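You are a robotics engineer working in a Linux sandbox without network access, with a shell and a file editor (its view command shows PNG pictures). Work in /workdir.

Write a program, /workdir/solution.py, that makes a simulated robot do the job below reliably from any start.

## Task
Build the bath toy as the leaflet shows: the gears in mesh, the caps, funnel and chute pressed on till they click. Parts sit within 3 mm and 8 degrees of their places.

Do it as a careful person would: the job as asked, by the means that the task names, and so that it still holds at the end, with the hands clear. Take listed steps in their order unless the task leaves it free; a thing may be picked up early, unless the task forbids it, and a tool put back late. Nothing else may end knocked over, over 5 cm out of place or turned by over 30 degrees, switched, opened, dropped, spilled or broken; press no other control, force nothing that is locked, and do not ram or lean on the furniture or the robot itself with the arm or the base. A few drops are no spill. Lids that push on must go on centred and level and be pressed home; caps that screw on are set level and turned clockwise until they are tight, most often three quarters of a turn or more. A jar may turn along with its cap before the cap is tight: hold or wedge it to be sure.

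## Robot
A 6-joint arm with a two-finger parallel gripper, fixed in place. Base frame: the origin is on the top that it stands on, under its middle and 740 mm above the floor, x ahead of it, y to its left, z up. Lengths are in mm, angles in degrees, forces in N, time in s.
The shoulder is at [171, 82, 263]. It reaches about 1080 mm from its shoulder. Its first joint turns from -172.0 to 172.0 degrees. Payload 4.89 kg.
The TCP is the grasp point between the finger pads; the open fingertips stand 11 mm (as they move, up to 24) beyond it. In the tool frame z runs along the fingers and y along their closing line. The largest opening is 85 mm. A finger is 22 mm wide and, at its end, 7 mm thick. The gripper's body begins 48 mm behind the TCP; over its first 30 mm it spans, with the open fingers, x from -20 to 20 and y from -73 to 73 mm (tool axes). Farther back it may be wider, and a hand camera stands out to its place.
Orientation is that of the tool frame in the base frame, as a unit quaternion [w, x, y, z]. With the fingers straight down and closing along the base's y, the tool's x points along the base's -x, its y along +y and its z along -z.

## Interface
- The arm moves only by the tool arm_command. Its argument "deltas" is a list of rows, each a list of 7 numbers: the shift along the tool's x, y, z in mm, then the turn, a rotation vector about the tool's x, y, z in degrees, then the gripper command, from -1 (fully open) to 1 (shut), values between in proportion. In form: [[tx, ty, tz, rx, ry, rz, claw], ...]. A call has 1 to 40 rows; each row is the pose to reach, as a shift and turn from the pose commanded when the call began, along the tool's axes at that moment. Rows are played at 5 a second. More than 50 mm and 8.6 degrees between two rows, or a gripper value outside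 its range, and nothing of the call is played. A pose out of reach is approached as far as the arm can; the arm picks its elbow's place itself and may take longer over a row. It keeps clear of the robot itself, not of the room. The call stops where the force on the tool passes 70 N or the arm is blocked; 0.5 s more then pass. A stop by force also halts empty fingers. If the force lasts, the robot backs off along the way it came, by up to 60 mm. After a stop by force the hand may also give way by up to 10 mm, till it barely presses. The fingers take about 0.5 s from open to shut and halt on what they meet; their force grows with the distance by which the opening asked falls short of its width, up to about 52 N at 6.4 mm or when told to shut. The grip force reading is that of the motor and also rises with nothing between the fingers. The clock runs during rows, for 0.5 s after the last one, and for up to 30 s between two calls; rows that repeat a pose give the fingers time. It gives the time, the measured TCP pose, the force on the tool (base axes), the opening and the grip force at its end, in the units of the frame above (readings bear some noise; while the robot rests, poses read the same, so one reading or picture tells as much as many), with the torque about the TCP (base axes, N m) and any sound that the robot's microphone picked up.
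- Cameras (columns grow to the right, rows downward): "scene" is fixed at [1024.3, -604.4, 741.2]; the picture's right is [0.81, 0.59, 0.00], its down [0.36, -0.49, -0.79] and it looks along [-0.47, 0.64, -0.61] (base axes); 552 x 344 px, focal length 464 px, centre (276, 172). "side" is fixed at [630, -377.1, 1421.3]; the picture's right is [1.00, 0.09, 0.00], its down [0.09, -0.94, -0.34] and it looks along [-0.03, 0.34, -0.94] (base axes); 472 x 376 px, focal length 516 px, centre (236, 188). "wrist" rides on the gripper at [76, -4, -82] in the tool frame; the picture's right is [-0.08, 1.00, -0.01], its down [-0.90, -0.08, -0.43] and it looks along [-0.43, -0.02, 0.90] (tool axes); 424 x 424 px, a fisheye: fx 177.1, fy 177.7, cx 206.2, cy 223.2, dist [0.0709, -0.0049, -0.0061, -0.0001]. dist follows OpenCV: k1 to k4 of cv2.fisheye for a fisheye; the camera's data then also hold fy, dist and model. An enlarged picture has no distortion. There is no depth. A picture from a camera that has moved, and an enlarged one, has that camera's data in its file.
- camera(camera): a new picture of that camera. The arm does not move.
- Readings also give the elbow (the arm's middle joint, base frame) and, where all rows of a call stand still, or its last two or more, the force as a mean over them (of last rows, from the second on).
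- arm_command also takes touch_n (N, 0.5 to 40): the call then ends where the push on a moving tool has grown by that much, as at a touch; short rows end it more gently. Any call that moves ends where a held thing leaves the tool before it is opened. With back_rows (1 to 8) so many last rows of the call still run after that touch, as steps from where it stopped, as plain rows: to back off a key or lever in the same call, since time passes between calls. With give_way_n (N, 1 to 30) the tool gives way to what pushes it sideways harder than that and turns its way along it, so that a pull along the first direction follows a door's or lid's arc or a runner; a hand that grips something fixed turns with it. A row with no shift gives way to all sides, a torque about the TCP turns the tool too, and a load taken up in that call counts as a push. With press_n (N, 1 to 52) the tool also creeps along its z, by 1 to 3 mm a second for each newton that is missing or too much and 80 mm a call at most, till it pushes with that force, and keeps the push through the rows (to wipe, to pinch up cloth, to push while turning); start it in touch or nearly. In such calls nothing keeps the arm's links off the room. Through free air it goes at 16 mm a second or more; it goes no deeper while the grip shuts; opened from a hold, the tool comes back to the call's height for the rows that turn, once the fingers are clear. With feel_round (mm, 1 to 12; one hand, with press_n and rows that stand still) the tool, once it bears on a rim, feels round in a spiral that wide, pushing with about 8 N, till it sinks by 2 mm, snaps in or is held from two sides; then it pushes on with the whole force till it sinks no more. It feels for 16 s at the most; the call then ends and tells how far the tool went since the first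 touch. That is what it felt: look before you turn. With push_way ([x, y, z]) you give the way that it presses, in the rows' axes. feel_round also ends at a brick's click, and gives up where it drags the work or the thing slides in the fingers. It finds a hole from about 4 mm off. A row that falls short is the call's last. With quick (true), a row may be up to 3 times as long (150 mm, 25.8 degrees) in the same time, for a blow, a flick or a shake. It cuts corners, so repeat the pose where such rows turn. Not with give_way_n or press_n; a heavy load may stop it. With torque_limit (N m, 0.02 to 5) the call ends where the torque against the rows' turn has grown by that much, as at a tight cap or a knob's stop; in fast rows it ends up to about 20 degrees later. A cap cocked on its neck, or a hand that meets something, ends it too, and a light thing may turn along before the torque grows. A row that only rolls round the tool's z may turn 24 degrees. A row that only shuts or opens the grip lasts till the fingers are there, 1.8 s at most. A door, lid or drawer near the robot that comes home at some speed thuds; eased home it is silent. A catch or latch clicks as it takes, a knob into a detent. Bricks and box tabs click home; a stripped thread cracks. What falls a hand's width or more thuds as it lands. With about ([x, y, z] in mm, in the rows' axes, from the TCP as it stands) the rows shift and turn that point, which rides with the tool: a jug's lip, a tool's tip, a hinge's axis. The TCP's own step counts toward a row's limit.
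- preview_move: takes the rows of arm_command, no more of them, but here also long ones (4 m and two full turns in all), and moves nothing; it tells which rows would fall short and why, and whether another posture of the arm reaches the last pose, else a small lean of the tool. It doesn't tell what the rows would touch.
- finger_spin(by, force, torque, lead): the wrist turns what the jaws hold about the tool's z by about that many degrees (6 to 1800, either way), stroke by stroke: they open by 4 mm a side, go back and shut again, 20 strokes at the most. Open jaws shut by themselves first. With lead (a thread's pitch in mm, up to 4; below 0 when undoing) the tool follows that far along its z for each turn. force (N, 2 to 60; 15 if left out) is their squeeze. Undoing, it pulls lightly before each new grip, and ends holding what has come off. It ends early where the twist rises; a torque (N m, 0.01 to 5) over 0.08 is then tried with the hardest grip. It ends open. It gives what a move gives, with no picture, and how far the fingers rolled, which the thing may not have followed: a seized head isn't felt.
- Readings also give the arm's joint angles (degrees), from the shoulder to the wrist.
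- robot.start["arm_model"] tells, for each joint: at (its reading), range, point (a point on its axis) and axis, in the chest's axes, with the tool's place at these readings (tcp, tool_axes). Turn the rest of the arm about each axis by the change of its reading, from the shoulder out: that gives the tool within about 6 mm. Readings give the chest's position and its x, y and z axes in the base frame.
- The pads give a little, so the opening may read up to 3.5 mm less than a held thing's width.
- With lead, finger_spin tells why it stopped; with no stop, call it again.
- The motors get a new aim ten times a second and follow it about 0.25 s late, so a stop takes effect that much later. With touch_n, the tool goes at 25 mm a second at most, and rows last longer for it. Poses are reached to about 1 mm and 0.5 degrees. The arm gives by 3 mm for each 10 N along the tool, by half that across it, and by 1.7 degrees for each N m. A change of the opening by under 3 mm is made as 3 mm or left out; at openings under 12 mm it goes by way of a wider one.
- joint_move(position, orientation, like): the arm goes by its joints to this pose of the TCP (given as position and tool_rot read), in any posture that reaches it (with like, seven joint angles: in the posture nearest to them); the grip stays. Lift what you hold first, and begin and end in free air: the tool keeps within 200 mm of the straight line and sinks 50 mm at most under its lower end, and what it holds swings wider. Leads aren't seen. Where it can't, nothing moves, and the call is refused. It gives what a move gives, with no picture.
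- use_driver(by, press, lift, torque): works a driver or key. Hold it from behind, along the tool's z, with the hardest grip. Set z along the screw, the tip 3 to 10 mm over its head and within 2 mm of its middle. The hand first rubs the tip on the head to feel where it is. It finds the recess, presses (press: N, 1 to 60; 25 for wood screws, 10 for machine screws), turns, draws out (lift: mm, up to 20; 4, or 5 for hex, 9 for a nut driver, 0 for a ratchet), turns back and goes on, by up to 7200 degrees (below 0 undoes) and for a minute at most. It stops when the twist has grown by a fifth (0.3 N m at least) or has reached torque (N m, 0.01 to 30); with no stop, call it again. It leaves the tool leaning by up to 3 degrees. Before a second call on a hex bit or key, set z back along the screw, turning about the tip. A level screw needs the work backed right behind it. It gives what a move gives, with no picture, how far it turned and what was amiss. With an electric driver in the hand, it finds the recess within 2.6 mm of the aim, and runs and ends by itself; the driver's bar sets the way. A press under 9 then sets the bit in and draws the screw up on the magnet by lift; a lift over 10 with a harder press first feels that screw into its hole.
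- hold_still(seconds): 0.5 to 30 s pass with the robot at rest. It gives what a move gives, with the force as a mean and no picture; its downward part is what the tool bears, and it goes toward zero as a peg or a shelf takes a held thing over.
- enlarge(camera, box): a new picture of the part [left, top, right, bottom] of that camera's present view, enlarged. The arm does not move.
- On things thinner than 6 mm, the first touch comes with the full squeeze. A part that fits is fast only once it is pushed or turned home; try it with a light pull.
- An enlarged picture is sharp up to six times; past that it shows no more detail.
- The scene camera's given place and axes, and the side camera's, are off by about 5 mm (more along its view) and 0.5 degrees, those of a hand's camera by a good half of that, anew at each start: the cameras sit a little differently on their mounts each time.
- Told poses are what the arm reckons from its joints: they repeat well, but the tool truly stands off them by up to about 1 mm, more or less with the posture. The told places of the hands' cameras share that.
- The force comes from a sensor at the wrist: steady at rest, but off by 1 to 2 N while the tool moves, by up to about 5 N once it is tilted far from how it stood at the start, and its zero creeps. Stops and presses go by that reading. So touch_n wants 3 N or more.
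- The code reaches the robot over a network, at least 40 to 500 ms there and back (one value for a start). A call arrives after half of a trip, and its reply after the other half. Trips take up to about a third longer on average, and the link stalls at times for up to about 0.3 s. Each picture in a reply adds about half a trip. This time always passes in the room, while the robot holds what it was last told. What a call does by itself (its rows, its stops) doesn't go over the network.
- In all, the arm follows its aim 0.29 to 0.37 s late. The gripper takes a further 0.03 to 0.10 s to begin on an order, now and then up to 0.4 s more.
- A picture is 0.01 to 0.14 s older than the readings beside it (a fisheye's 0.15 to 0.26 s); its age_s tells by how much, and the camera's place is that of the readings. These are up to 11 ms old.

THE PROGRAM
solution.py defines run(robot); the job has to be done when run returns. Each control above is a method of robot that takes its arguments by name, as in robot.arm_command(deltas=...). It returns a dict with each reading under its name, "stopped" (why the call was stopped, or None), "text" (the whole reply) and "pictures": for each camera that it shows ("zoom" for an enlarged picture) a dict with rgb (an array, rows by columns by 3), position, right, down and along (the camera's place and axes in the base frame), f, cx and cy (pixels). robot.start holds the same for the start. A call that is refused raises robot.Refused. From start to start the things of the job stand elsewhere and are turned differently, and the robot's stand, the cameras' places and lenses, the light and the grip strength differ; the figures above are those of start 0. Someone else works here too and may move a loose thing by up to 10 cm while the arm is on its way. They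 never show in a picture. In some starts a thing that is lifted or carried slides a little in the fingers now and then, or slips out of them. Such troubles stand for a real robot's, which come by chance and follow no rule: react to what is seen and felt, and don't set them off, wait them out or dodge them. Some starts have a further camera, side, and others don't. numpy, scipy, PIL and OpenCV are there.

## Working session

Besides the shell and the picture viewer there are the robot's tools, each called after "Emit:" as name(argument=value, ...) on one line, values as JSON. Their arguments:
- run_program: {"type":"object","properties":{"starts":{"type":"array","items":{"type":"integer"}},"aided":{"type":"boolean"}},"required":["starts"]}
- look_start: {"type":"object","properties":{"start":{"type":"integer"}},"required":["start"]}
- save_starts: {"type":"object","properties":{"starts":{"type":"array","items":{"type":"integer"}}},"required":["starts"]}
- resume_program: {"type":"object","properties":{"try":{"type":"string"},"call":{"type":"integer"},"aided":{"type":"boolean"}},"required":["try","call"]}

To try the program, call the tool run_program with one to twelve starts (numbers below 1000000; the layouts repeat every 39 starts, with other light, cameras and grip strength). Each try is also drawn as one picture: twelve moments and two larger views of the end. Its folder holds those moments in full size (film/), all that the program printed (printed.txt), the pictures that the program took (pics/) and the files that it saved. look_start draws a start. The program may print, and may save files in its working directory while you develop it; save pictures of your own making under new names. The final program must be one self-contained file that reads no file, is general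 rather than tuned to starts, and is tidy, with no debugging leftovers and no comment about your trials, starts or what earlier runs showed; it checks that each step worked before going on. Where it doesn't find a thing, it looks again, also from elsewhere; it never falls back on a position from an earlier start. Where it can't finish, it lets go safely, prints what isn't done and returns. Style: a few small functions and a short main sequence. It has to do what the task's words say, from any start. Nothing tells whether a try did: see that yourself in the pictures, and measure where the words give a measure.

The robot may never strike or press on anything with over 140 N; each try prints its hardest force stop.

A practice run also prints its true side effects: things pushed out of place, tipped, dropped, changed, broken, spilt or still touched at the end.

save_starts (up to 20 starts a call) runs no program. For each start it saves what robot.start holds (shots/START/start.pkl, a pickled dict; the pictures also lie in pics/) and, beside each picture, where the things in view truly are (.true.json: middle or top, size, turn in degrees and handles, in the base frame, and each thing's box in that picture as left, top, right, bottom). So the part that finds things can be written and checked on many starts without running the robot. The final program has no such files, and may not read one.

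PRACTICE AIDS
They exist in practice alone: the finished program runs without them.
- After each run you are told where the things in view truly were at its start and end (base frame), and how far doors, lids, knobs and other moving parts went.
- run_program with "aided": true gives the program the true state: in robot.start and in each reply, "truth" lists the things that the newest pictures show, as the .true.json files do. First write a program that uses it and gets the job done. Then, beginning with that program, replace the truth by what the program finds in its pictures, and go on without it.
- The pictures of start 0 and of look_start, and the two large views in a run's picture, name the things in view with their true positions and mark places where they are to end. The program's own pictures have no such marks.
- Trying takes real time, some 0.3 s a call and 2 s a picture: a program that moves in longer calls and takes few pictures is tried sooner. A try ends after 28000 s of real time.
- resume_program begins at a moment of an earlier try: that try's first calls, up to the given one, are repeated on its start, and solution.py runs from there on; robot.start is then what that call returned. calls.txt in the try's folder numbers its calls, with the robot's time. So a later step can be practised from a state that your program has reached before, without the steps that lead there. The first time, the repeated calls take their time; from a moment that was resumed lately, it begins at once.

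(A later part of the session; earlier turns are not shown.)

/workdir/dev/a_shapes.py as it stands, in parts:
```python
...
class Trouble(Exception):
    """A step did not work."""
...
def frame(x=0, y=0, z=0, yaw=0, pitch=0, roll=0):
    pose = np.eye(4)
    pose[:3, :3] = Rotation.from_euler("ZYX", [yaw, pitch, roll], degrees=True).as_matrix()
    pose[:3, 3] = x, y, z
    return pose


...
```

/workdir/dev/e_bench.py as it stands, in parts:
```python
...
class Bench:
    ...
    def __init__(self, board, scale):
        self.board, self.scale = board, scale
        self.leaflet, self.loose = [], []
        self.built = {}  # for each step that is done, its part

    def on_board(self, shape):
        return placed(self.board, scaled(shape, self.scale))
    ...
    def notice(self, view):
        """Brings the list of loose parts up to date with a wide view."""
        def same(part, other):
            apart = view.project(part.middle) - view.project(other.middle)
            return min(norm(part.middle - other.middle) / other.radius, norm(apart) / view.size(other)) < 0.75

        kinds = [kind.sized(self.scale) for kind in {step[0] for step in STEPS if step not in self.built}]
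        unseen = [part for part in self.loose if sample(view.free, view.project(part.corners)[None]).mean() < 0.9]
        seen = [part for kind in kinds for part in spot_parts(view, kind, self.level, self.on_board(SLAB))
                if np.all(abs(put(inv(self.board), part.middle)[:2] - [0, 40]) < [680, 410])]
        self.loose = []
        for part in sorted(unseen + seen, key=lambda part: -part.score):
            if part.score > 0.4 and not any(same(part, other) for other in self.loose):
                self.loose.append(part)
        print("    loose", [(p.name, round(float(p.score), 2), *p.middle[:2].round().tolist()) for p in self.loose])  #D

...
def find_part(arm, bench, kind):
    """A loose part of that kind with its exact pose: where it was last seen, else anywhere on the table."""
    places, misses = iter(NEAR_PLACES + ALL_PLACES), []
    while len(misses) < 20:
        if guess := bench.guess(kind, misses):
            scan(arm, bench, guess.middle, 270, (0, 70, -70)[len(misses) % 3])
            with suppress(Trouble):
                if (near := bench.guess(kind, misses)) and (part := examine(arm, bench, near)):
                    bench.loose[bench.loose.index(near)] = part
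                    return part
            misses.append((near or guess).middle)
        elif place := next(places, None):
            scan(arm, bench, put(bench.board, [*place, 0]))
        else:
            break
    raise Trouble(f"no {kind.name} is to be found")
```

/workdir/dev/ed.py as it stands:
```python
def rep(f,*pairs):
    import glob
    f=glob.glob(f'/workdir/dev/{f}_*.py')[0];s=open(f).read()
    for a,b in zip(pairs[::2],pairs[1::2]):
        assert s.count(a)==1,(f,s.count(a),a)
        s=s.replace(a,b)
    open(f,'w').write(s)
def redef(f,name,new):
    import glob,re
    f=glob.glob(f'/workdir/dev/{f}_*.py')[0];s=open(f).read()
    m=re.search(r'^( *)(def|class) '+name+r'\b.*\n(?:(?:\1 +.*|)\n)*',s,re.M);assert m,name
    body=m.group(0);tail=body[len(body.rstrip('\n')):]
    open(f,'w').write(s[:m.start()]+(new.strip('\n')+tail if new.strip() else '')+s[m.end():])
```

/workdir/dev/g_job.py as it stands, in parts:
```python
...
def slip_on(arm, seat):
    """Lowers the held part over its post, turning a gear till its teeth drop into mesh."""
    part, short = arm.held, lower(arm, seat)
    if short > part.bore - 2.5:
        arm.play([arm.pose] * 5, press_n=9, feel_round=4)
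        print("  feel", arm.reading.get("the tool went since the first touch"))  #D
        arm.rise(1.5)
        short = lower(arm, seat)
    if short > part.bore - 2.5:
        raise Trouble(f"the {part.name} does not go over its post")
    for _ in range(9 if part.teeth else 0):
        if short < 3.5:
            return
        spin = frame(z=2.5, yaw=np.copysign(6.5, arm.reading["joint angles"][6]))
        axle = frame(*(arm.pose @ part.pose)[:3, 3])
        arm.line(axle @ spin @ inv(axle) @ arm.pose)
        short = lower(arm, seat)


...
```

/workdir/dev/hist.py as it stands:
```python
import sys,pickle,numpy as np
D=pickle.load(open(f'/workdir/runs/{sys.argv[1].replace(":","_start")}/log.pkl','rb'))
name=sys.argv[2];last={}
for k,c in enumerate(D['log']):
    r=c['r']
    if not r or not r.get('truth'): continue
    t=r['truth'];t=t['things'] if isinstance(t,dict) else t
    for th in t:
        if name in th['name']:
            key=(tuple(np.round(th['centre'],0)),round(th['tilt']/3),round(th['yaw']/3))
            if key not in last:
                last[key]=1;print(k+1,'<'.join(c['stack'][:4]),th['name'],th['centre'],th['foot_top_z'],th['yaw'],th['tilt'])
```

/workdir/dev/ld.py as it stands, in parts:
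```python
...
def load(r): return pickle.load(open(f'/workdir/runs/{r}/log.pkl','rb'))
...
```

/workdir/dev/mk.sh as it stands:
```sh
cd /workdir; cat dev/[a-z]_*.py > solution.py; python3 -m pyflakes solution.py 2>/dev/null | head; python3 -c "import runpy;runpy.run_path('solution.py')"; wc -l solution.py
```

```bash
cd /workdir && python3 - <<'E'
exec(open('dev/ed.py').read())
rep('e','''        self.built = {}  # for each step that is done, its part
''','''        self.built = {}  # for each step that is done, its part
        self.lost = set()  # names of parts that a search has missed, so that a faint likeness is worth a look
''','''            if part.score > 0.4 and not any(same(part, other) for other in self.loose):
''','''            least = 0.1 if part.name in self.lost else 0.4
            if part.score > least and not any(same(part, other) for other in self.loose):
''','''    raise Trouble(f"no {kind.name} is to be found")''','''    bench.lost.add(kind.name)
    raise Trouble(f"no {kind.name} is to be found")''')
E
cat dev/mkr.py; sed -n 345,352p runs/035_start149/trace.txt | cut -c1-150; sed -n 384,392p runs/035_start149/calls.txt | cut -c1-100; python3 dev/mkr.py 035:149 5
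```

```text
"""dev build for resume_program: mkr.py run:start nbuilt"""
import sys,pickle,glob,numpy as np
D=pickle.load(open(f"/workdir/runs/{sys.argv[1].replace(':','_start')}/log.pkl",'rb'))
A=lambda k:f'np.array({np.array(D[k]).tolist()})'
extra=f'''
def find_board(arm):
    b=Bench({A('board')},{float(D['scale'])});b.leaflet=list({A('leaflet')});arm.mount={A('mount')};arm.white={A('white')}
    for st in STEPS[:{sys.argv[2]}]:
        kind,*place,yaw=st;b.built[st]=kind.sized(b.scale).at(b.board@frame(*np.multiply(place,b.scale),yaw))
    arm.robot.extra.update(board=b.board, scale=b.scale, mount=arm.mount, leaflet=b.leaflet, white=arm.white)
    return b
def measure_board(arm,b): recover(arm,b)
NEAR_PLACES,ALL_PLACES=[],NEAR_PLACES+ALL_PLACES
'''
fs=sorted(glob.glob('/workdir/dev/[a-z]_*.py'))
open('/workdir/solution.py','w').write(''.join(open(f).read() for f in fs[:-1])+extra+open(fs[-1]).read())
    #383 t568.9 play<line<release n6  p[295.8, -414.1, 129.4] f[0.5, -0.4, -0.9] g33.1  
    #384 t570.9 play<jaws<release n3  p[295.8, -414.1, 129.3] f[0.6, 0.1, -0.9] g85.1  
    #386 t572.9 play<follow<go_look n4  p[283.4, -391.6, 171.1] f[-0.2, -0.9, -1.1] g85.1  
    #388 pic inspect<add_part
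  inspect [-0.3  0.8  1.9] 1.0
STEP cap
    #390 t577.3 play<follow<go_look n7  p[207.5, -475.6, 307.9] f[-0.2, -0.1, -1.1] g85.1  
    #392 pic zoom<scan
384 570.9 s arm_command
385 571.1 s preview_move
386 572.9 s arm_command
387 574.2 s hold_still
388 574.4 s enlarge
389 574.9 s preview_move
390 577.3 s arm_command
391 578.6 s hold_still
392 578.9 s enlarge
```

Emit:
resume_program(try="035_start149", call=387, aided=true)

```text
start 149: the program ran to its end; ended at 1191 s after 401 calls; force stops 0; side effects: none; picture: runs/036_start149/film.png
truly, at the start (base frame, mm): paddle wheel middle [415.0, -869.0, 14.0], turned -42.0 degrees; large gear middle [143.0, -401.0, 14.0], turned 9.0 degrees; small gear middle [251.0, -771.0, 14.0], turned -99.0 degrees; hub cap middle [543.0, -489.0, 5.0], turned 32.0 degrees; hub cap middle [369.0, -67.0, 5.0], turned 135.0 degrees; hub cap middle [263.0, -311.0, 5.0], turned -106.0 degrees; toy funnel middle [504.0, -317.0, 12.0], turned -6.0 degrees; water chute middle [178.0, -498.0, 11.0], turned -10.0 degrees; leaflet middle [-2.0, -527.0, 121.0], turned 105.0 degrees
truly, at the end (base frame, mm): paddle wheel middle [334.0, -501.0, 33.0], turned -38.0 degrees; large gear middle [344.0, -448.0, 33.0], turned 30.0 degrees; small gear middle [296.0, -414.0, 33.0], turned -82.0 degrees; hub cap middle [334.0, -501.0, 60.0], turned -22.0 degrees; hub cap middle [296.0, -413.0, 60.0], turned 90.0 degrees; hub cap middle [344.0, -447.0, 60.0], turned -109.0 degrees; toy funnel middle [266.0, -533.0, 31.0], turned 97.0 degrees; water chute middle [404.0, -495.0, 30.0], turned 97.0 degrees; leaflet middle [-2.0, -527.0, 121.0], turned 105.0 degrees
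Trying again: no cap is to be found
Trying again: stopped in row 6: the held thing left the tool; the commanded pose is now the measured one
The bath toy is built. cpu 22
```

```bash
cd /workdir && for s in 142 143 146; do echo == $s; grep -B2 'Trying again: the .* could not' runs/035_start$s/trace.txt | cut -c1-220; done; grep -B26 'not on its seat' runs/035_start143/trace.txt | cut -c1-200; python3 dev/hist.py 035:143 wheel | head -24
```

```text
== 142
    #169 t198.6 play<line<take n1 {'touch_n': 10} p[888.5, -118.7, 43.2] f[-0.5, -0.7, 0.6] g21.3  
    #170 t200.6 play<line<take n18 {'touch_n': 10} p[888.2, -119.3, 81.4] f[-0.5, -0.4, 0.0] g0.0 stopped in row 8: the held thing left the tool; the commanded pose is  
Trying again: the paddle wheel could not be lifted
== 143
    #522 t703.1 play<jaws<take n3  p[339.9, 205.0, 39.3] f[0.6, 0.0, -0.1] g41.3  
    #523 t704.3 play<line<take n1 {'touch_n': 10} p[339.8, 205.0, 38.9] f[0.3, 0.3, 0.0] g41.3 stopped in row 1: the force on the tool changed by as much as was aske 
Trying again: the funnel could not be lifted
== 146
    #295 t381.9 play<line<take n1 {'touch_n': 10} p[77.9, -390.3, 21.6] f[-0.7, -0.1, -0.1] g22.8  
    #296 t385.5 play<line<take n18 {'touch_n': 10} p[77.7, -390.1, 81.7] f[-0.2, 0.3, -0.3] g22.8  {'out of reach, approached as far as the arm can': "row 14 (row 14: the arm would meet the robot's body; short by 8.0 mm 
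Trying again: the cap could not be lifted
    #186 t243.9 play<line<lower n5 {'touch_n': 6} p[585.0, -49.3, 71.9] f[0.4, 0.3, 1.3] g19.5 stopped in row 3: the force on the tool changed by as much as was aske 
  lower 7.5 [ 0.3 -0.4]
    #187 t245.1 play<line<slip_on n2  p[585.0, -49.4, 74.4] f[-0.1, 0.3, 0.0] g19.5  
    #188 t246.4 play<line<lower n5 {'touch_n': 6} p[585.1, -49.3, 71.9] f[0.5, 0.2, 1.1] g19.5 stopped in row 3: the force on the tool changed by as much as was aske 
  lower 7.5 [ 0.5 -0.4]
    #189 t247.5 play<line<slip_on n2  p[585.1, -49.2, 74.2] f[-0.4, 0.3, -0.2] g19.5  
    #190 t248.9 play<line<lower n5 {'touch_n': 6} p[585.0, -49.5, 71.9] f[-0.3, 0.3, 1.5] g19.5 stopped in row 4: the force on the tool changed by as much as was aske 
  lower 7.5 [ 0.3 -0.6]
    #191 t250.1 play<line<slip_on n2  p[585.0, -49.2, 74.6] f[0.0, 0.5, -0.5] g19.5  
    #192 t251.4 play<line<lower n5 {'touch_n': 6} p[585.1, -49.2, 71.8] f[-0.1, 0.7, 0.8] g19.5 stopped in row 4: the force on the tool changed by as much as was aske 
  lower 7.4 [ 0.4 -0.3]
    #193 t252.6 play<line<slip_on n2  p[585.2, -49.2, 74.2] f[-0.1, 0.1, -0.4] g19.5  
    #194 t253.9 play<line<lower n5 {'touch_n': 6} p[585.2, -49.3, 71.9] f[0.1, 0.3, 0.5] g19.5 stopped in row 3: the force on the tool changed by as much as was aske 
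  lower 7.5 [ 0.5 -0.4]
    #195 t255.0 play<line<slip_on n2  p[585.1, -49.1, 74.1] f[-0.1, 0.6, -0.4] g19.5  
    #196 t256.4 play<line<lower n5 {'touch_n': 6} p[585.0, -49.1, 71.7] f[-0.5, 0.4, 0.4] g19.2 stopped in row 3: the force on the tool changed by as much as was aske 
  lower 7.3 [ 0.3 -0.2]
    #197 t257.7 play<jaws<release n3  p[585.0, -49.1, 71.6] f[-0.4, 0.2, 0.3] g27.2  
    #198 t259.7 play<line<release n6  p[585.0, -49.3, 131.6] f[0.0, 0.3, 0.2] g27.2  
    #199 t261.5 play<jaws<release n3  p[585.0, -49.3, 131.6] f[0.0, 0.5, 0.2] g85.1  
    #201 t263.0 play<follow<go_look n3  p[564.4, -39.9, 145.0] f[0.0, 0.5, 0.1] g85.1  
    #203 pic inspect<add_part
  inspect [-0.3 -0.5  8.7] 0.77
    #205 t268.4 play<follow<go_look n15  p[572.2, -68.2, 145.4] f[-0.7, 0.2, 0.3] g85.1  
    #207 pic inspect<add_part
  inspect [ 0.3 -0.3  7.1] 0.72
Trying again: the paddle wheel is not on its seat
1 play<line<rise<find_board paddle wheel [685.0, -342.0, 15.0] [-1.0, 31.0] -88.0 0
169 play<line<take<fetch paddle wheel [685.0, -342.0, 15.0] [-1.0, 31.0] -89.0 0
170 play<line<take<fetch paddle wheel [685.0, -342.0, 101.0] [85.0, 117.0] -89.0 0
172 play<follow<bring<mount paddle wheel [586.0, -48.0, 100.0] [84.0, 117.0] -78.0 0
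173 play<line<bring<mount paddle wheel [586.0, -48.0, 84.0] [67.0, 100.0] -78.0 0
174 zoom<look_in_hand<bring<mount paddle wheel [586.0, -48.0, 83.0] [67.0, 100.0] -78.0 0
176 play<line<settle<bring paddle wheel [586.0, -49.0, 77.0] [61.0, 94.0] -78.0 0
177 play<line<settle<bring paddle wheel [586.0, -49.0, 78.0] [62.0, 94.0] -78.0 0
178 play<line<lower<slip_on paddle wheel [586.0, -49.0, 40.0] [23.0, 56.0] -79.0 0
179 play<line<slip_on<mount paddle wheel [586.0, -49.0, 42.0] [26.0, 59.0] -85.0 0
180 play<line<lower<slip_on paddle wheel [586.0, -49.0, 40.0] [23.0, 56.0] -86.0 1
181 play<line<slip_on<mount paddle wheel [586.0, -49.0, 42.0] [26.0, 59.0] -79.0 1
182 play<line<lower<slip_on paddle wheel [586.0, -49.0, 39.0] [22.0, 57.0] -82.0 1
183 play<line<slip_on<mount paddle wheel [585.0, -49.0, 42.0] [24.0, 59.0] -88.0 2
184 play<line<lower<slip_on paddle wheel [586.0, -49.0, 39.0] [21.0, 57.0] -89.0 2
185 play<line<slip_on<mount paddle wheel [586.0, -49.0, 42.0] [24.0, 60.0] -82.0 2
186 play<line<lower<slip_on paddle wheel [586.0, -49.0, 39.0] [21.0, 57.0] -83.0 2
187 play<line<slip_on<mount paddle wheel [586.0, -49.0, 42.0] [24.0, 60.0] -89.0 2
190 play<line<lower<slip_on paddle wheel [586.0, -49.0, 39.0] [21.0, 57.0] -82.0 2
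193 play<line<slip_on<mount paddle wheel [586.0, -49.0, 42.0] [24.0, 60.0] -83.0 2
249 play<line<take<fetch paddle wheel [586.0, -49.0, 40.0] [23.0, 58.0] -90.0 2
250 play<line<take<fetch paddle wheel [586.0, -49.0, 100.0] [83.0, 118.0] -90.0 2
252 play<follow<bring<mount paddle wheel [586.0, -49.0, 100.0] [82.0, 118.0] -78.0 2
253 play<line<bring<mount paddle wheel [585.0, -48.0, 84.0] [66.0, 101.0] -78.0 2
```

```bash
cd /workdir && python3 - <<'E'
import pickle
for r,ks in (('035_start143',(523,)),('035_start146',(296,))):
    D=pickle.load(open(f'runs/{r}/log.pkl','rb'))
    for k in ks: print(D['log'][k-1]['r']['text'][:900].split('truth')[0],'\n')
D=pickle.load(open(f'runs/035_start146/log.pkl','rb'))
for k in range(284,302):
    c=D['log'][k-1];r=c['r'];print(k,c['name'],c['stack'][:3],r.get('position'),r.get('joint angles'),r.get('finger_gap'))
E
python3 dev/hist.py 035:143 funnel | head -6; grep -c 'could not be lifted' runs/0[23]*/trace.txt | grep -v ':0'; grep -h -B1 'could not be lifted' runs/0[23]*/trace.txt | grep '#' | cut -c1-190
```

```text
t: 704.3
position: [339.8, 205.0, 38.9]
tool_rot: [-0.001, -0.088, 0.996, 0.0]
wrist_force: [0.3, 0.3, 0.0]
wrist_torque: [-0.01, -0.01, 0.0]
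finger_gap: 41.3
grasp_force: 49.3
joint angles: [13.5, 19.1, 0.0, 148.9, 168.0, 90.0, 3.5]
elbow: [194.1, 39.0, 665.2]
joints allow a turn about the tool's z of: [170.0, -170.0]
chest position: [-0.2, 0.0, 262.9]
chest axes: [[1.0, 0.0, 0.0], [0.0, 1.0, 0.0], [0.0, 0.0, 1.0]]
stopped in row 1: the force on the tool changed by as much as was asked; the commanded pose now lies on the row's line, as far along as the tool got 

t: 385.5
position: [77.7, -390.1, 81.7]
tool_rot: [0.002, 0.294, 0.956, -0.002]
wrist_force: [-0.2, 0.3, -0.3]
wrist_torque: [-0.04, -0.02, -0.02]
finger_gap: 22.8
grasp_force: 43.8
joint angles: [-107.7, 13.1, 0.0, 141.3, 154.6, 89.7, -73.5]
elbow: [37.0, -94.1, 677.0]
out of reach, approached as far as the arm can: row 14 (row 14: the arm would meet the robot's body; short by 8.0 mm and 0.0 degrees)
joints allow a turn about the tool's z of: [0.0, -100.0]
chest position: [-0.1, -0.0, 263.2]
chest axes: [[1.0, 0.0, 0.0], [0.0, 1.0, 0.0], [0.0, 0.0, 1.0]] 

284 preview_move ['shortfall', 'route', 'choose_grip'] None None None
285 preview_move ['shortfall', 'route', 'choose_grip'] None None None
286 preview_move ['shortfall', 'route', 'choose_grip'] None None None
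287 arm_command ['play', 'follow', 'fetch'] [78.6, -392.0, 107.5] [-107.4, 8.5, 0.0, 139.8, 148.3, 89.8, -72.1] 36.1
288 arm_command ['play', 'line', 'take'] [77.8, -389.9, 61.3] [-107.3, 17.2, 0.0, 141.6, 158.8, 90.3, -72.6] 36.1
289 hold_still ['zoom', 'take', 'fetch'] [77.9, -389.9, 61.5] [-107.3, 17.2, 0.0, 141.6, 158.8, 90.3, -72.6] 36.1
290 enlarge ['zoom', 'take', 'fetch'] None None None
291 arm_command ['play', 'line', 'settle'] [78.8, -390.1, 50.1] [-107.1, 19.6, 0.0, 141.8, 161.3, 90.3, -72.5] 36.1
292 arm_command ['play', 'line', 'take'] [78.1, -390.5, 20.6] [-107.6, 25.8, 0.0, 142.2, 168.2, 89.7, -73.4] 36.1
293 arm_command ['play', 'jaws', 'take'] [78.1, -390.4, 20.6] [-107.6, 25.8, 0.0, 142.3, 168.2, 89.7, -73.4] 23.2
294 arm_command ['play', 'jaws', 'take'] [78.1, -390.4, 20.7] [-107.6, 25.8, 0.0, 142.3, 168.2, 89.7, -73.4] 22.8
295 arm_command ['play', 'line', 'take'] [77.9, -390.3, 21.6] [-107.6, 25.6, 0.0, 142.3, 168.0, 89.7, -73.4] 22.8
296 arm_command ['play', 'line', 'take'] [77.7, -390.1, 81.7] [-107.7, 13.1, 0.0, 141.3, 154.6, 89.7, -73.5] 22.8
297 arm_command ['play', 'line', 'rise'] [77.7, -390.1, 81.7] [-107.7, 13.1, 0.0, 141.3, 154.6, 89.7, -73.5] 22.8
298 preview_move ['shortfall', 'route', 'carry_off'] None None None
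299 arm_command ['play', 'follow', 'carry_off'] [109.1, -399.0, 70.1] [-102.7, 16.4, 0.0, 139.8, 156.4, 89.7, -68.5] 22.8
300 arm_command ['play', 'line', 'lower'] [108.7, -399.8, 20.4] [-102.6, 26.4, 0.0, 140.4, 166.9, 89.8, -68.4] 22.8
301 arm_command ['play', 'jaws', 'release'] [108.7, -399.8, 20.3] [-102.6, 26.4, 0.0, 140.4, 166.9, 89.8, -68.5] 31.3
1 play<line<rise<find_board toy funnel [340.0, 205.0, 13.0] [-1.0, 28.0] 10.0 0
521 play<jaws<take<fetch toy funnel [340.0, 206.0, 13.0] [-1.0, 28.0] 10.0 0
522 play<jaws<take<fetch toy funnel [340.0, 206.0, 14.0] [0.0, 28.0] 10.0 0
524 play<line<rise<recover toy funnel [340.0, 206.0, 99.0] [85.0, 113.0] 10.0 0
526 play<follow<carry_off<recover toy funnel [361.0, 185.0, 64.0] [50.0, 78.0] 10.0 0
527 play<line<lower<recover toy funnel [361.0, 185.0, 14.0] [-1.0, 28.0] 10.0 0
runs/021_start22/trace.txt:1
runs/022_start17/trace.txt:1
runs/027_start26/trace.txt:1
runs/028_start12/trace.txt:2
runs/028_start15/trace.txt:1
runs/028_start36/trace.txt:1
runs/035_start142/trace.txt:1
runs/035_start143/trace.txt:1
runs/035_start146/trace.txt:1
    #1169 t1657.9 play<line<take n20 {'touch_n': 10} p[530.2, 18.0, 59.7] f[-0.9, 0.5, -0.7] g0.0 stopped in row 10: the held thing left the tool; the commanded pose is 
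    #174 t279.0 play<line<take n16 {'touch_n': 10} p[414.5, -93.7, 104.5] f[-1.2, -0.6, -0.8] g0.0 stopped in row 11: the held thing left the tool; the commanded pose is 
    #132 t218.8 play<line<take n17 {'touch_n': 10} p[367.3, -117.1, 112.8] f[-0.9, 0.3, -0.6] g0.0 stopped in row 16: the held thing left the tool; the commanded pose is 
    #345 t532.0 play<line<take n17 {'touch_n': 10} p[403.0, -80.0, 102.6] f[0.3, 0.0, -0.3] g0.0 stopped in row 17: the held thing left the tool; the commanded pose is 
    #388 t604.2 play<line<take n20 {'touch_n': 10} p[514.9, -81.5, 69.2] f[0.5, 0.3, 1.7] g0.0 stopped in row 19: the held thing left the tool; the commanded pose is 
    #318 t449.6 play<line<take n18 {'touch_n': 10} p[172.2, 371.8, 67.0] f[1.4, -0.2, -0.1] g0.0 stopped in row 6: the held thing left the tool; the commanded pose is  
    #363 t549.8 play<line<take n1 {'touch_n': 10} p[235.7, -237.8, 26.3] f[0.5, 1.2, 0.6] g25.6 stopped in row 1: the force on the tool changed by as much as was aske 
    #170 t200.6 play<line<take n18 {'touch_n': 10} p[888.2, -119.3, 81.4] f[-0.5, -0.4, 0.0] g0.0 stopped in row 8: the held thing left the tool; the commanded pose is  
    #523 t704.3 play<line<take n1 {'touch_n': 10} p[339.8, 205.0, 38.9] f[0.3, 0.3, 0.0] g41.3 stopped in row 1: the force on the tool changed by as much as was aske 
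    #296 t385.5 play<line<take n18 {'touch_n': 10} p[77.7, -390.1, 81.7] f[-0.2, 0.3, -0.3] g22.8  {'out of reach, approached as far as the arm can': "row 14 (row 14: the arm would meet the 
```

```bash
cd /workdir && python3 - <<'E'
exec(open('dev/ed.py').read())
rep('g','''    for _ in range(9 if part.teeth else 0):
        if short < 3.5:
            return
        spin = frame(z=2.5, yaw=np.copysign(6.5, arm.reading["joint angles"][6]))
''','''    spin = frame(z=2.5, yaw=np.copysign(6.5, arm.reading["joint angles"][6]))
    for _ in range(9 if part.teeth else 0):
        if short < 3.5:
            return
''')
E
sh dev/mk.sh
```

```text
1423 solution.py
```

Emit:
run_program(starts=[154,155,156,157,158,159,160,161,162,163,164,165], aided=true)

```text
start 154: the program ran to its end; ended at 679 s after 550 calls; force stops 0; side effects: none; picture: runs/037_start154/film.png
truly, at the start (base frame, mm): paddle wheel middle [530.0, -349.0, 9.0], turned 134.0 degrees; large gear middle [89.0, -457.0, 9.0], turned -116.0 degrees; small gear middle [404.0, -699.0, 9.0], turned -47.0 degrees; hub cap middle [495.0, -648.0, 0.0], turned -86.0 degrees; hub cap middle [226.0, -586.0, 0.0], turned 151.0 degrees; hub cap middle [401.0, -374.0, 0.0], turned -48.0 degrees; toy funnel middle [703.0, -530.0, 7.0], turned -120.0 degrees; water chute middle [179.0, -351.0, 6.0], turned -90.0 degrees
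truly, at the end (base frame, mm): paddle wheel middle [366.0, -520.0, 26.0], turned 90.0 degrees; large gear middle [334.0, -483.0, 26.0], turned -99.0 degrees; small gear middle [282.0, -498.0, 26.0], turned -59.0 degrees; hub cap middle [367.0, -520.0, 50.0], turned -89.0 degrees; hub cap middle [334.0, -483.0, 50.0], turned 165.0 degrees; hub cap middle [283.0, -498.0, 50.0], turned -63.0 degrees; toy funnel middle [351.0, -586.0, 24.0], turned 149.0 degrees; water chute middle [401.0, -466.0, 23.0], turned 149.0 degrees; leaflet middle [94.0, -755.0, 130.0], turned 151.0 degrees
Trying again: the paddle wheel could not be lifted
Trying again: the funnel could not be lifted
Trying again: the funnel has moved
The bath toy is built. cpu 22

start 155: the program ran to its end; ended at 658 s after 463 calls; force stops 0; side effects: none; picture: runs/037_start155/film.png
truly, at the start (base frame, mm): paddle wheel middle [285.0, -399.0, 9.0], turned 18.0 degrees; large gear middle [444.0, -414.0, 9.0], turned -53.0 degrees; small gear middle [704.0, -291.0, 9.0], turned 60.0 degrees; hub cap middle [640.0, -453.0, 0.0], turned -152.0 degrees; hub cap middle [320.0, -327.0, 0.0], turned -3.0 degrees; hub cap middle [221.0, -282.0, 0.0], turned 32.0 degrees; toy funnel middle [753.0, -483.0, 7.0], turned -26.0 degrees; water chute middle [917.0, -154.0, 6.0], turned 22.0 degrees; leaflet middle [422.0, -607.0, 126.0], turned 171.0 degrees
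truly, at the end (base frame, mm): paddle wheel middle [570.0, -309.0, 28.0], turned 35.0 degrees; large gear middle [521.0, -283.0, 28.0], turned -31.0 degrees; small gear middle [473.0, -320.0, 28.0], turned 50.0 degrees; hub cap middle [473.0, -320.0, 56.0], turned -152.0 degrees; hub cap middle [571.0, -309.0, 56.0], turned 9.0 degrees; hub cap middle [521.0, -282.0, 56.0], turned 59.0 degrees; toy funnel middle [581.0, -385.0, 26.0], turned 170.0 degrees; water chute middle [586.0, -238.0, 25.0], turned 170.0 degrees; leaflet middle [422.0, -607.0, 126.0], turned 171.0 degrees
Trying again: the paddle wheel could not be lifted
The bath toy is built. cpu 22

start 156: the program ran to its end; ended at 963 s after 583 calls; force stops 0; side effects: none; picture: runs/037_start156/film.png
truly, at the start (base frame, mm): paddle wheel middle [960.0, 80.0, 17.0], turned 166.0 degrees; large gear middle [724.0, 70.0, 17.0], turned 147.0 degrees; small gear middle [434.0, -98.0, 17.0], turned 122.0 degrees; hub cap middle [235.0, 299.0, 8.0], turned -19.0 degrees; hub cap middle [880.0, 45.0, 8.0], turned 155.0 degrees; hub cap middle [867.0, 170.0, 8.0], turned 54.0 degrees; toy funnel middle [339.0, 229.0, 15.0], turned -44.0 degrees; water chute middle [186.0, 48.0, 14.0], turned -107.0 degrees
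truly, at the end (base frame, mm): paddle wheel middle [545.0, 135.0, 35.0], turned 155.0 degrees; large gear middle [591.0, 108.0, 35.0], turned 139.0 degrees; small gear middle [637.0, 141.0, 35.0], turned 125.0 degrees; hub cap middle [590.0, 108.0, 61.0], turned -58.0 degrees; hub cap middle [545.0, 135.0, 62.0], turned -98.0 degrees; hub cap middle [637.0, 141.0, 61.0], turned 56.0 degrees; toy funnel middle [538.0, 206.0, 33.0], turned -13.0 degrees; water chute middle [528.0, 69.0, 32.0], turned -13.0 degrees; leaflet middle [720.0, 440.0, 134.0], turned -9.0 degrees
Trying again: the small gear has moved
Trying again: stopped in row 12: the held thing left the tool; the commanded pose is now the measured one
The bath toy is built. cpu 26

start 157: the program ran to its end; ended at 744 s after 517 calls; force stops 0; side effects: none; picture: runs/037_start157/film.png
truly, at the start (base frame, mm): paddle wheel middle [592.0, 37.0, 8.0], turned 106.0 degrees; large gear middle [976.0, -80.0, 8.0], turned -102.0 degrees; small gear middle [247.0, -383.0, 8.0], turned 114.0 degrees; hub cap middle [928.0, -151.0, -1.0], turned -179.0 degrees; hub cap middle [388.0, -120.0, -1.0], turned 163.0 degrees; hub cap middle [314.0, -261.0, -1.0], turned -77.0 degrees; toy funnel middle [871.0, -70.0, 6.0], turned -7.0 degrees; water chute middle [315.0, -150.0, 5.0], turned -53.0 degrees
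truly, at the end (base frame, mm): paddle wheel middle [613.0, -135.0, 25.0], turned 101.0 degrees; large gear middle [562.0, -129.0, 25.0], turned -127.0 degrees; small gear middle [533.0, -174.0, 25.0], turned 164.0 degrees; hub cap middle [534.0, -174.0, 50.0], turned 174.0 degrees; hub cap middle [562.0, -128.0, 50.0], turned 165.0 degrees; hub cap middle [613.0, -135.0, 50.0], turned -51.0 degrees; toy funnel middle [645.0, -196.0, 23.0], turned -170.0 degrees; water chute middle [604.0, -70.0, 22.0], turned -170.0 degrees; leaflet middle [589.0, -352.0, 114.0], turned -170.0 degrees
Trying again: the large gear could not be lifted
The bath toy is built. cpu 20

start 158: the program ran to its end; ended at 760 s after 501 calls; force stops 0; side effects: none; picture: runs/037_start158/film.png
truly, at the start (base frame, mm): paddle wheel middle [782.0, -450.0, 7.0], turned -93.0 degrees; large gear middle [720.0, -355.0, 7.0], turned -126.0 degrees; small gear middle [312.0, -345.0, 7.0], turned 170.0 degrees; hub cap middle [362.0, -561.0, -1.0], turned -55.0 degrees; hub cap middle [299.0, -451.0, -1.0], turned 131.0 degrees; hub cap middle [329.0, -170.0, -1.0], turned 78.0 degrees; toy funnel middle [571.0, -220.0, 5.0], turned 173.0 degrees; water chute middle [77.0, -341.0, 4.0], turned 173.0 degrees
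truly, at the end (base frame, mm): paddle wheel middle [498.0, -418.0, 24.0], turned -111.0 degrees; large gear middle [456.0, -391.0, 24.0], turned -150.0 degrees; small gear middle [412.0, -421.0, 24.0], turned 145.0 degrees; hub cap middle [413.0, -420.0, 48.0], turned -49.0 degrees; hub cap middle [457.0, -391.0, 48.0], turned 150.0 degrees; hub cap middle [498.0, -418.0, 48.0], turned 66.0 degrees; toy funnel middle [502.0, -484.0, 22.0], turned 165.0 degrees; water chute middle [516.0, -357.0, 21.0], turned 166.0 degrees; leaflet middle [347.0, -709.0, 128.0], turned 170.0 degrees
Trying again: the cap has moved
The bath toy is built. cpu 21

start 159: the program ran to its end; ended at 744 s after 461 calls; force stops 0; side effects: none; picture: runs/037_start159/film.png
truly, at the start (base frame, mm): paddle wheel middle [333.0, -205.0, 10.0], turned 42.0 degrees; large gear middle [726.0, -225.0, 10.0], turned -3.0 degrees; small gear middle [785.0, -344.0, 10.0], turned 68.0 degrees; hub cap middle [571.0, -24.0, 1.0], turned -135.0 degrees; hub cap middle [799.0, -177.0, 1.0], turned -115.0 degrees; hub cap middle [796.0, -285.0, 1.0], turned 13.0 degrees; toy funnel middle [585.0, -302.0, 8.0], turned -166.0 degrees; water chute middle [339.0, -105.0, 7.0], turned 176.0 degrees
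truly, at the end (base frame, mm): paddle wheel middle [497.0, -140.0, 27.0], turned 42.0 degrees; large gear middle [542.0, -157.0, 27.0], turned -2.0 degrees; small gear middle [580.0, -120.0, 27.0], turned 87.0 degrees; hub cap middle [543.0, -157.0, 51.0], turned -153.0 degrees; hub cap middle [497.0, -140.0, 51.0], turned -120.0 degrees; hub cap middle [580.0, -120.0, 51.0], turned 17.0 degrees; toy funnel middle [479.0, -75.0, 25.0], turned -3.0 degrees; water chute middle [491.0, -203.0, 24.0], turned -3.0 degrees; leaflet middle [487.0, 177.0, 135.0], turned -1.0 degrees
Trying again: the small gear has moved
The bath toy is built. cpu 17

start 160: the program ran to its end; ended at 646 s after 462 calls; force stops 0; side effects: none; picture: runs/037_start160/film.png
truly, at the start (base frame, mm): paddle wheel middle [699.0, -197.0, 9.0], turned 140.0 degrees; large gear middle [743.0, -321.0, 9.0], turned -36.0 degrees; small gear middle [300.0, -391.0, 9.0], turned 177.0 degrees; hub cap middle [882.0, -225.0, 0.0], turned -109.0 degrees; hub cap middle [204.0, -352.0, 0.0], turned 25.0 degrees; hub cap middle [441.0, -150.0, 0.0], turned -155.0 degrees; toy funnel middle [500.0, -140.0, 7.0], turned -117.0 degrees; water chute middle [751.0, -433.0, 6.0], turned 73.0 degrees; leaflet middle [332.0, -561.0, 119.0], turned 172.0 degrees
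truly, at the end (base frame, mm): paddle wheel middle [556.0, -325.0, 26.0], turned 115.0 degrees; large gear middle [513.0, -301.0, 26.0], turned -38.0 degrees; small gear middle [470.0, -332.0, 26.0], turned -178.0 degrees; hub cap middle [556.0, -324.0, 50.0], turned -121.0 degrees; hub cap middle [513.0, -300.0, 50.0], turned 53.0 degrees; hub cap middle [470.0, -332.0, 50.0], turned -173.0 degrees; toy funnel middle [564.0, -391.0, 24.0], turned 168.0 degrees; water chute middle [571.0, -262.0, 23.0], turned 168.0 degrees; leaflet middle [332.0, -561.0, 119.0], turned 172.0 degrees
The bath toy is built. cpu 17

start 161: the program ran to its end; ended at 629 s after 434 calls; force stops 0; side effects: none; picture: runs/037_start161/film.png
truly, at the start (base frame, mm): paddle wheel middle [821.0, 88.0, 9.0], turned 171.0 degrees; large gear middle [792.0, -244.0, 9.0], turned -58.0 degrees; small gear middle [433.0, -181.0, 9.0], turned -70.0 degrees; hub cap middle [588.0, -11.0, 0.0], turned -16.0 degrees; hub cap middle [501.0, -13.0, 0.0], turned 100.0 degrees; hub cap middle [328.0, -275.0, 0.0], turned 5.0 degrees; toy funnel middle [751.0, -10.0, 7.0], turned 84.0 degrees; water chute middle [538.0, -312.0, 6.0], turned 70.0 degrees
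truly, at the end (base frame, mm): paddle wheel middle [630.0, -154.0, 27.0], turned 128.0 degrees; large gear middle [579.0, -147.0, 27.0], turned -57.0 degrees; small gear middle [548.0, -193.0, 27.0], turned -81.0 degrees; hub cap middle [630.0, -154.0, 53.0], turned -24.0 degrees; hub cap middle [548.0, -193.0, 53.0], turned 79.0 degrees; hub cap middle [578.0, -146.0, 53.0], turned 29.0 degrees; toy funnel middle [662.0, -217.0, 25.0], turned -171.0 degrees; water chute middle [622.0, -88.0, 24.0], turned -170.0 degrees; leaflet middle [705.0, -463.0, 120.0], turned -168.0 degrees
The bath toy is built. cpu 17

start 162: the program ran to its end; ended at 684 s after 511 calls; force stops 0; side effects: none; picture: runs/037_start162/film.png
truly, at the start (base frame, mm): paddle wheel middle [840.0, -163.0, 13.0], turned -104.0 degrees; large gear middle [868.0, -505.0, 13.0], turned 124.0 degrees; small gear middle [551.0, -83.0, 13.0], turned -124.0 degrees; hub cap middle [660.0, -335.0, 4.0], turned -62.0 degrees; hub cap middle [580.0, -153.0, 4.0], turned 73.0 degrees; hub cap middle [132.0, -340.0, 4.0], turned -177.0 degrees; toy funnel middle [401.0, -76.0, 11.0], turned 48.0 degrees; water chute middle [291.0, -248.0, 10.0], turned 168.0 degrees
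truly, at the end (base frame, mm): paddle wheel middle [521.0, -323.0, 30.0], turned -108.0 degrees; large gear middle [477.0, -298.0, 30.0], turned 123.0 degrees; small gear middle [432.0, -330.0, 30.0], turned -161.0 degrees; hub cap middle [520.0, -323.0, 55.0], turned -63.0 degrees; hub cap middle [433.0, -329.0, 55.0], turned 50.0 degrees; hub cap middle [477.0, -298.0, 55.0], turned -141.0 degrees; toy funnel middle [527.0, -391.0, 28.0], turned 168.0 degrees; water chute middle [536.0, -260.0, 27.0], turned 168.0 degrees; leaflet middle [422.0, -564.0, 129.0], turned 156.0 degrees
Trying again: the small gear has moved
The bath toy is built. cpu 22

start 163: the program ran to its end; ended at 629 s after 471 calls; force stops 0; side effects: none; picture: runs/037_start163/film.png
truly, at the start (base frame, mm): paddle wheel middle [284.0, -472.0, 14.0], turned -174.0 degrees; large gear middle [674.0, -333.0, 14.0], turned 45.0 degrees; small gear middle [422.0, -164.0, 14.0], turned 37.0 degrees; hub cap middle [519.0, -235.0, 5.0], turned -161.0 degrees; hub cap middle [243.0, -282.0, 5.0], turned -75.0 degrees; hub cap middle [234.0, -401.0, 5.0], turned -168.0 degrees; toy funnel middle [589.0, -462.0, 12.0], turned -44.0 degrees; water chute middle [755.0, -404.0, 11.0], turned 44.0 degrees; leaflet middle [366.0, -682.0, 123.0], turned 169.0 degrees
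truly, at the end (base frame, mm): paddle wheel middle [485.0, -372.0, 31.0], turned -148.0 degrees; large gear middle [442.0, -345.0, 31.0], turned 30.0 degrees; small gear middle [394.0, -376.0, 31.0], turned 20.0 degrees; hub cap middle [484.0, -372.0, 57.0], turned -174.0 degrees; hub cap middle [395.0, -376.0, 57.0], turned -70.0 degrees; hub cap middle [441.0, -345.0, 57.0], turned -148.0 degrees; toy funnel middle [489.0, -442.0, 29.0], turned 166.0 degrees; water chute middle [503.0, -309.0, 28.0], turned 166.0 degrees; leaflet middle [366.0, -682.0, 123.0], turned 169.0 degrees
Trying again: stopped in row 12: the held thing left the tool; the commanded pose is now the measured one
The bath toy is built. cpu 19

start 164: the program ran to its end; ended at 669 s after 508 calls; force stops 0; side effects: none; picture: runs/037_start164/film.png
truly, at the start (base frame, mm): paddle wheel middle [308.0, -153.0, 15.0], turned 38.0 degrees; large gear middle [642.0, -155.0, 15.0], turned 146.0 degrees; small gear middle [777.0, -404.0, 15.0], turned 174.0 degrees; hub cap middle [501.0, -163.0, 5.0], turned -108.0 degrees; hub cap middle [279.0, -291.0, 5.0], turned -125.0 degrees; hub cap middle [210.0, -95.0, 5.0], turned -153.0 degrees; toy funnel middle [201.0, -424.0, 13.0], turned -145.0 degrees; water chute middle [776.0, -561.0, 11.0], turned -13.0 degrees; leaflet middle [426.0, -663.0, 134.0], turned 165.0 degrees
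truly, at the end (base frame, mm): paddle wheel middle [489.0, -322.0, 34.0], turned 33.0 degrees; large gear middle [440.0, -295.0, 34.0], turned 124.0 degrees; small gear middle [390.0, -330.0, 34.0], turned 168.0 degrees; hub cap middle [489.0, -322.0, 62.0], turned -124.0 degrees; hub cap middle [439.0, -294.0, 62.0], turned -113.0 degrees; hub cap middle [390.0, -330.0, 62.0], turned 164.0 degrees; toy funnel middle [497.0, -399.0, 32.0], turned 168.0 degrees; water chute middle [506.0, -252.0, 31.0], turned 168.0 degrees; leaflet middle [426.0, -663.0, 134.0], turned 165.0 degrees
Trying again: the fingers missed the cap
The bath toy is built. cpu 17

start 165: the program ran to its end; ended at 664 s after 467 calls; force stops 0; side effects: none; picture: runs/037_start165/film.png
truly, at the start (base frame, mm): paddle wheel middle [746.0, -517.0, 14.0], turned -43.0 degrees; large gear middle [583.0, -533.0, 14.0], turned 143.0 degrees; small gear middle [711.0, -366.0, 14.0], turned 107.0 degrees; hub cap middle [577.0, -385.0, 5.0], turned -20.0 degrees; hub cap middle [183.0, -318.0, 5.0], turned 177.0 degrees; hub cap middle [236.0, -198.0, 5.0], turned -81.0 degrees; toy funnel middle [364.0, -511.0, 12.0], turned 4.0 degrees; water chute middle [399.0, -159.0, 11.0], turned 62.0 degrees
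truly, at the end (base frame, mm): paddle wheel middle [468.0, -372.0, 33.0], turned -68.0 degrees; large gear middle [419.0, -346.0, 33.0], turned 146.0 degrees; small gear middle [371.0, -381.0, 33.0], turned 82.0 degrees; hub cap middle [419.0, -345.0, 60.0], turned -24.0 degrees; hub cap middle [468.0, -371.0, 60.0], turned -163.0 degrees; hub cap middle [372.0, -382.0, 60.0], turned -77.0 degrees; toy funnel middle [478.0, -446.0, 31.0], turned 170.0 degrees; water chute middle [482.0, -302.0, 30.0], turned 170.0 degrees; leaflet middle [467.0, -710.0, 131.0], turned 169.0 degrees
The bath toy is built. cpu 19
```

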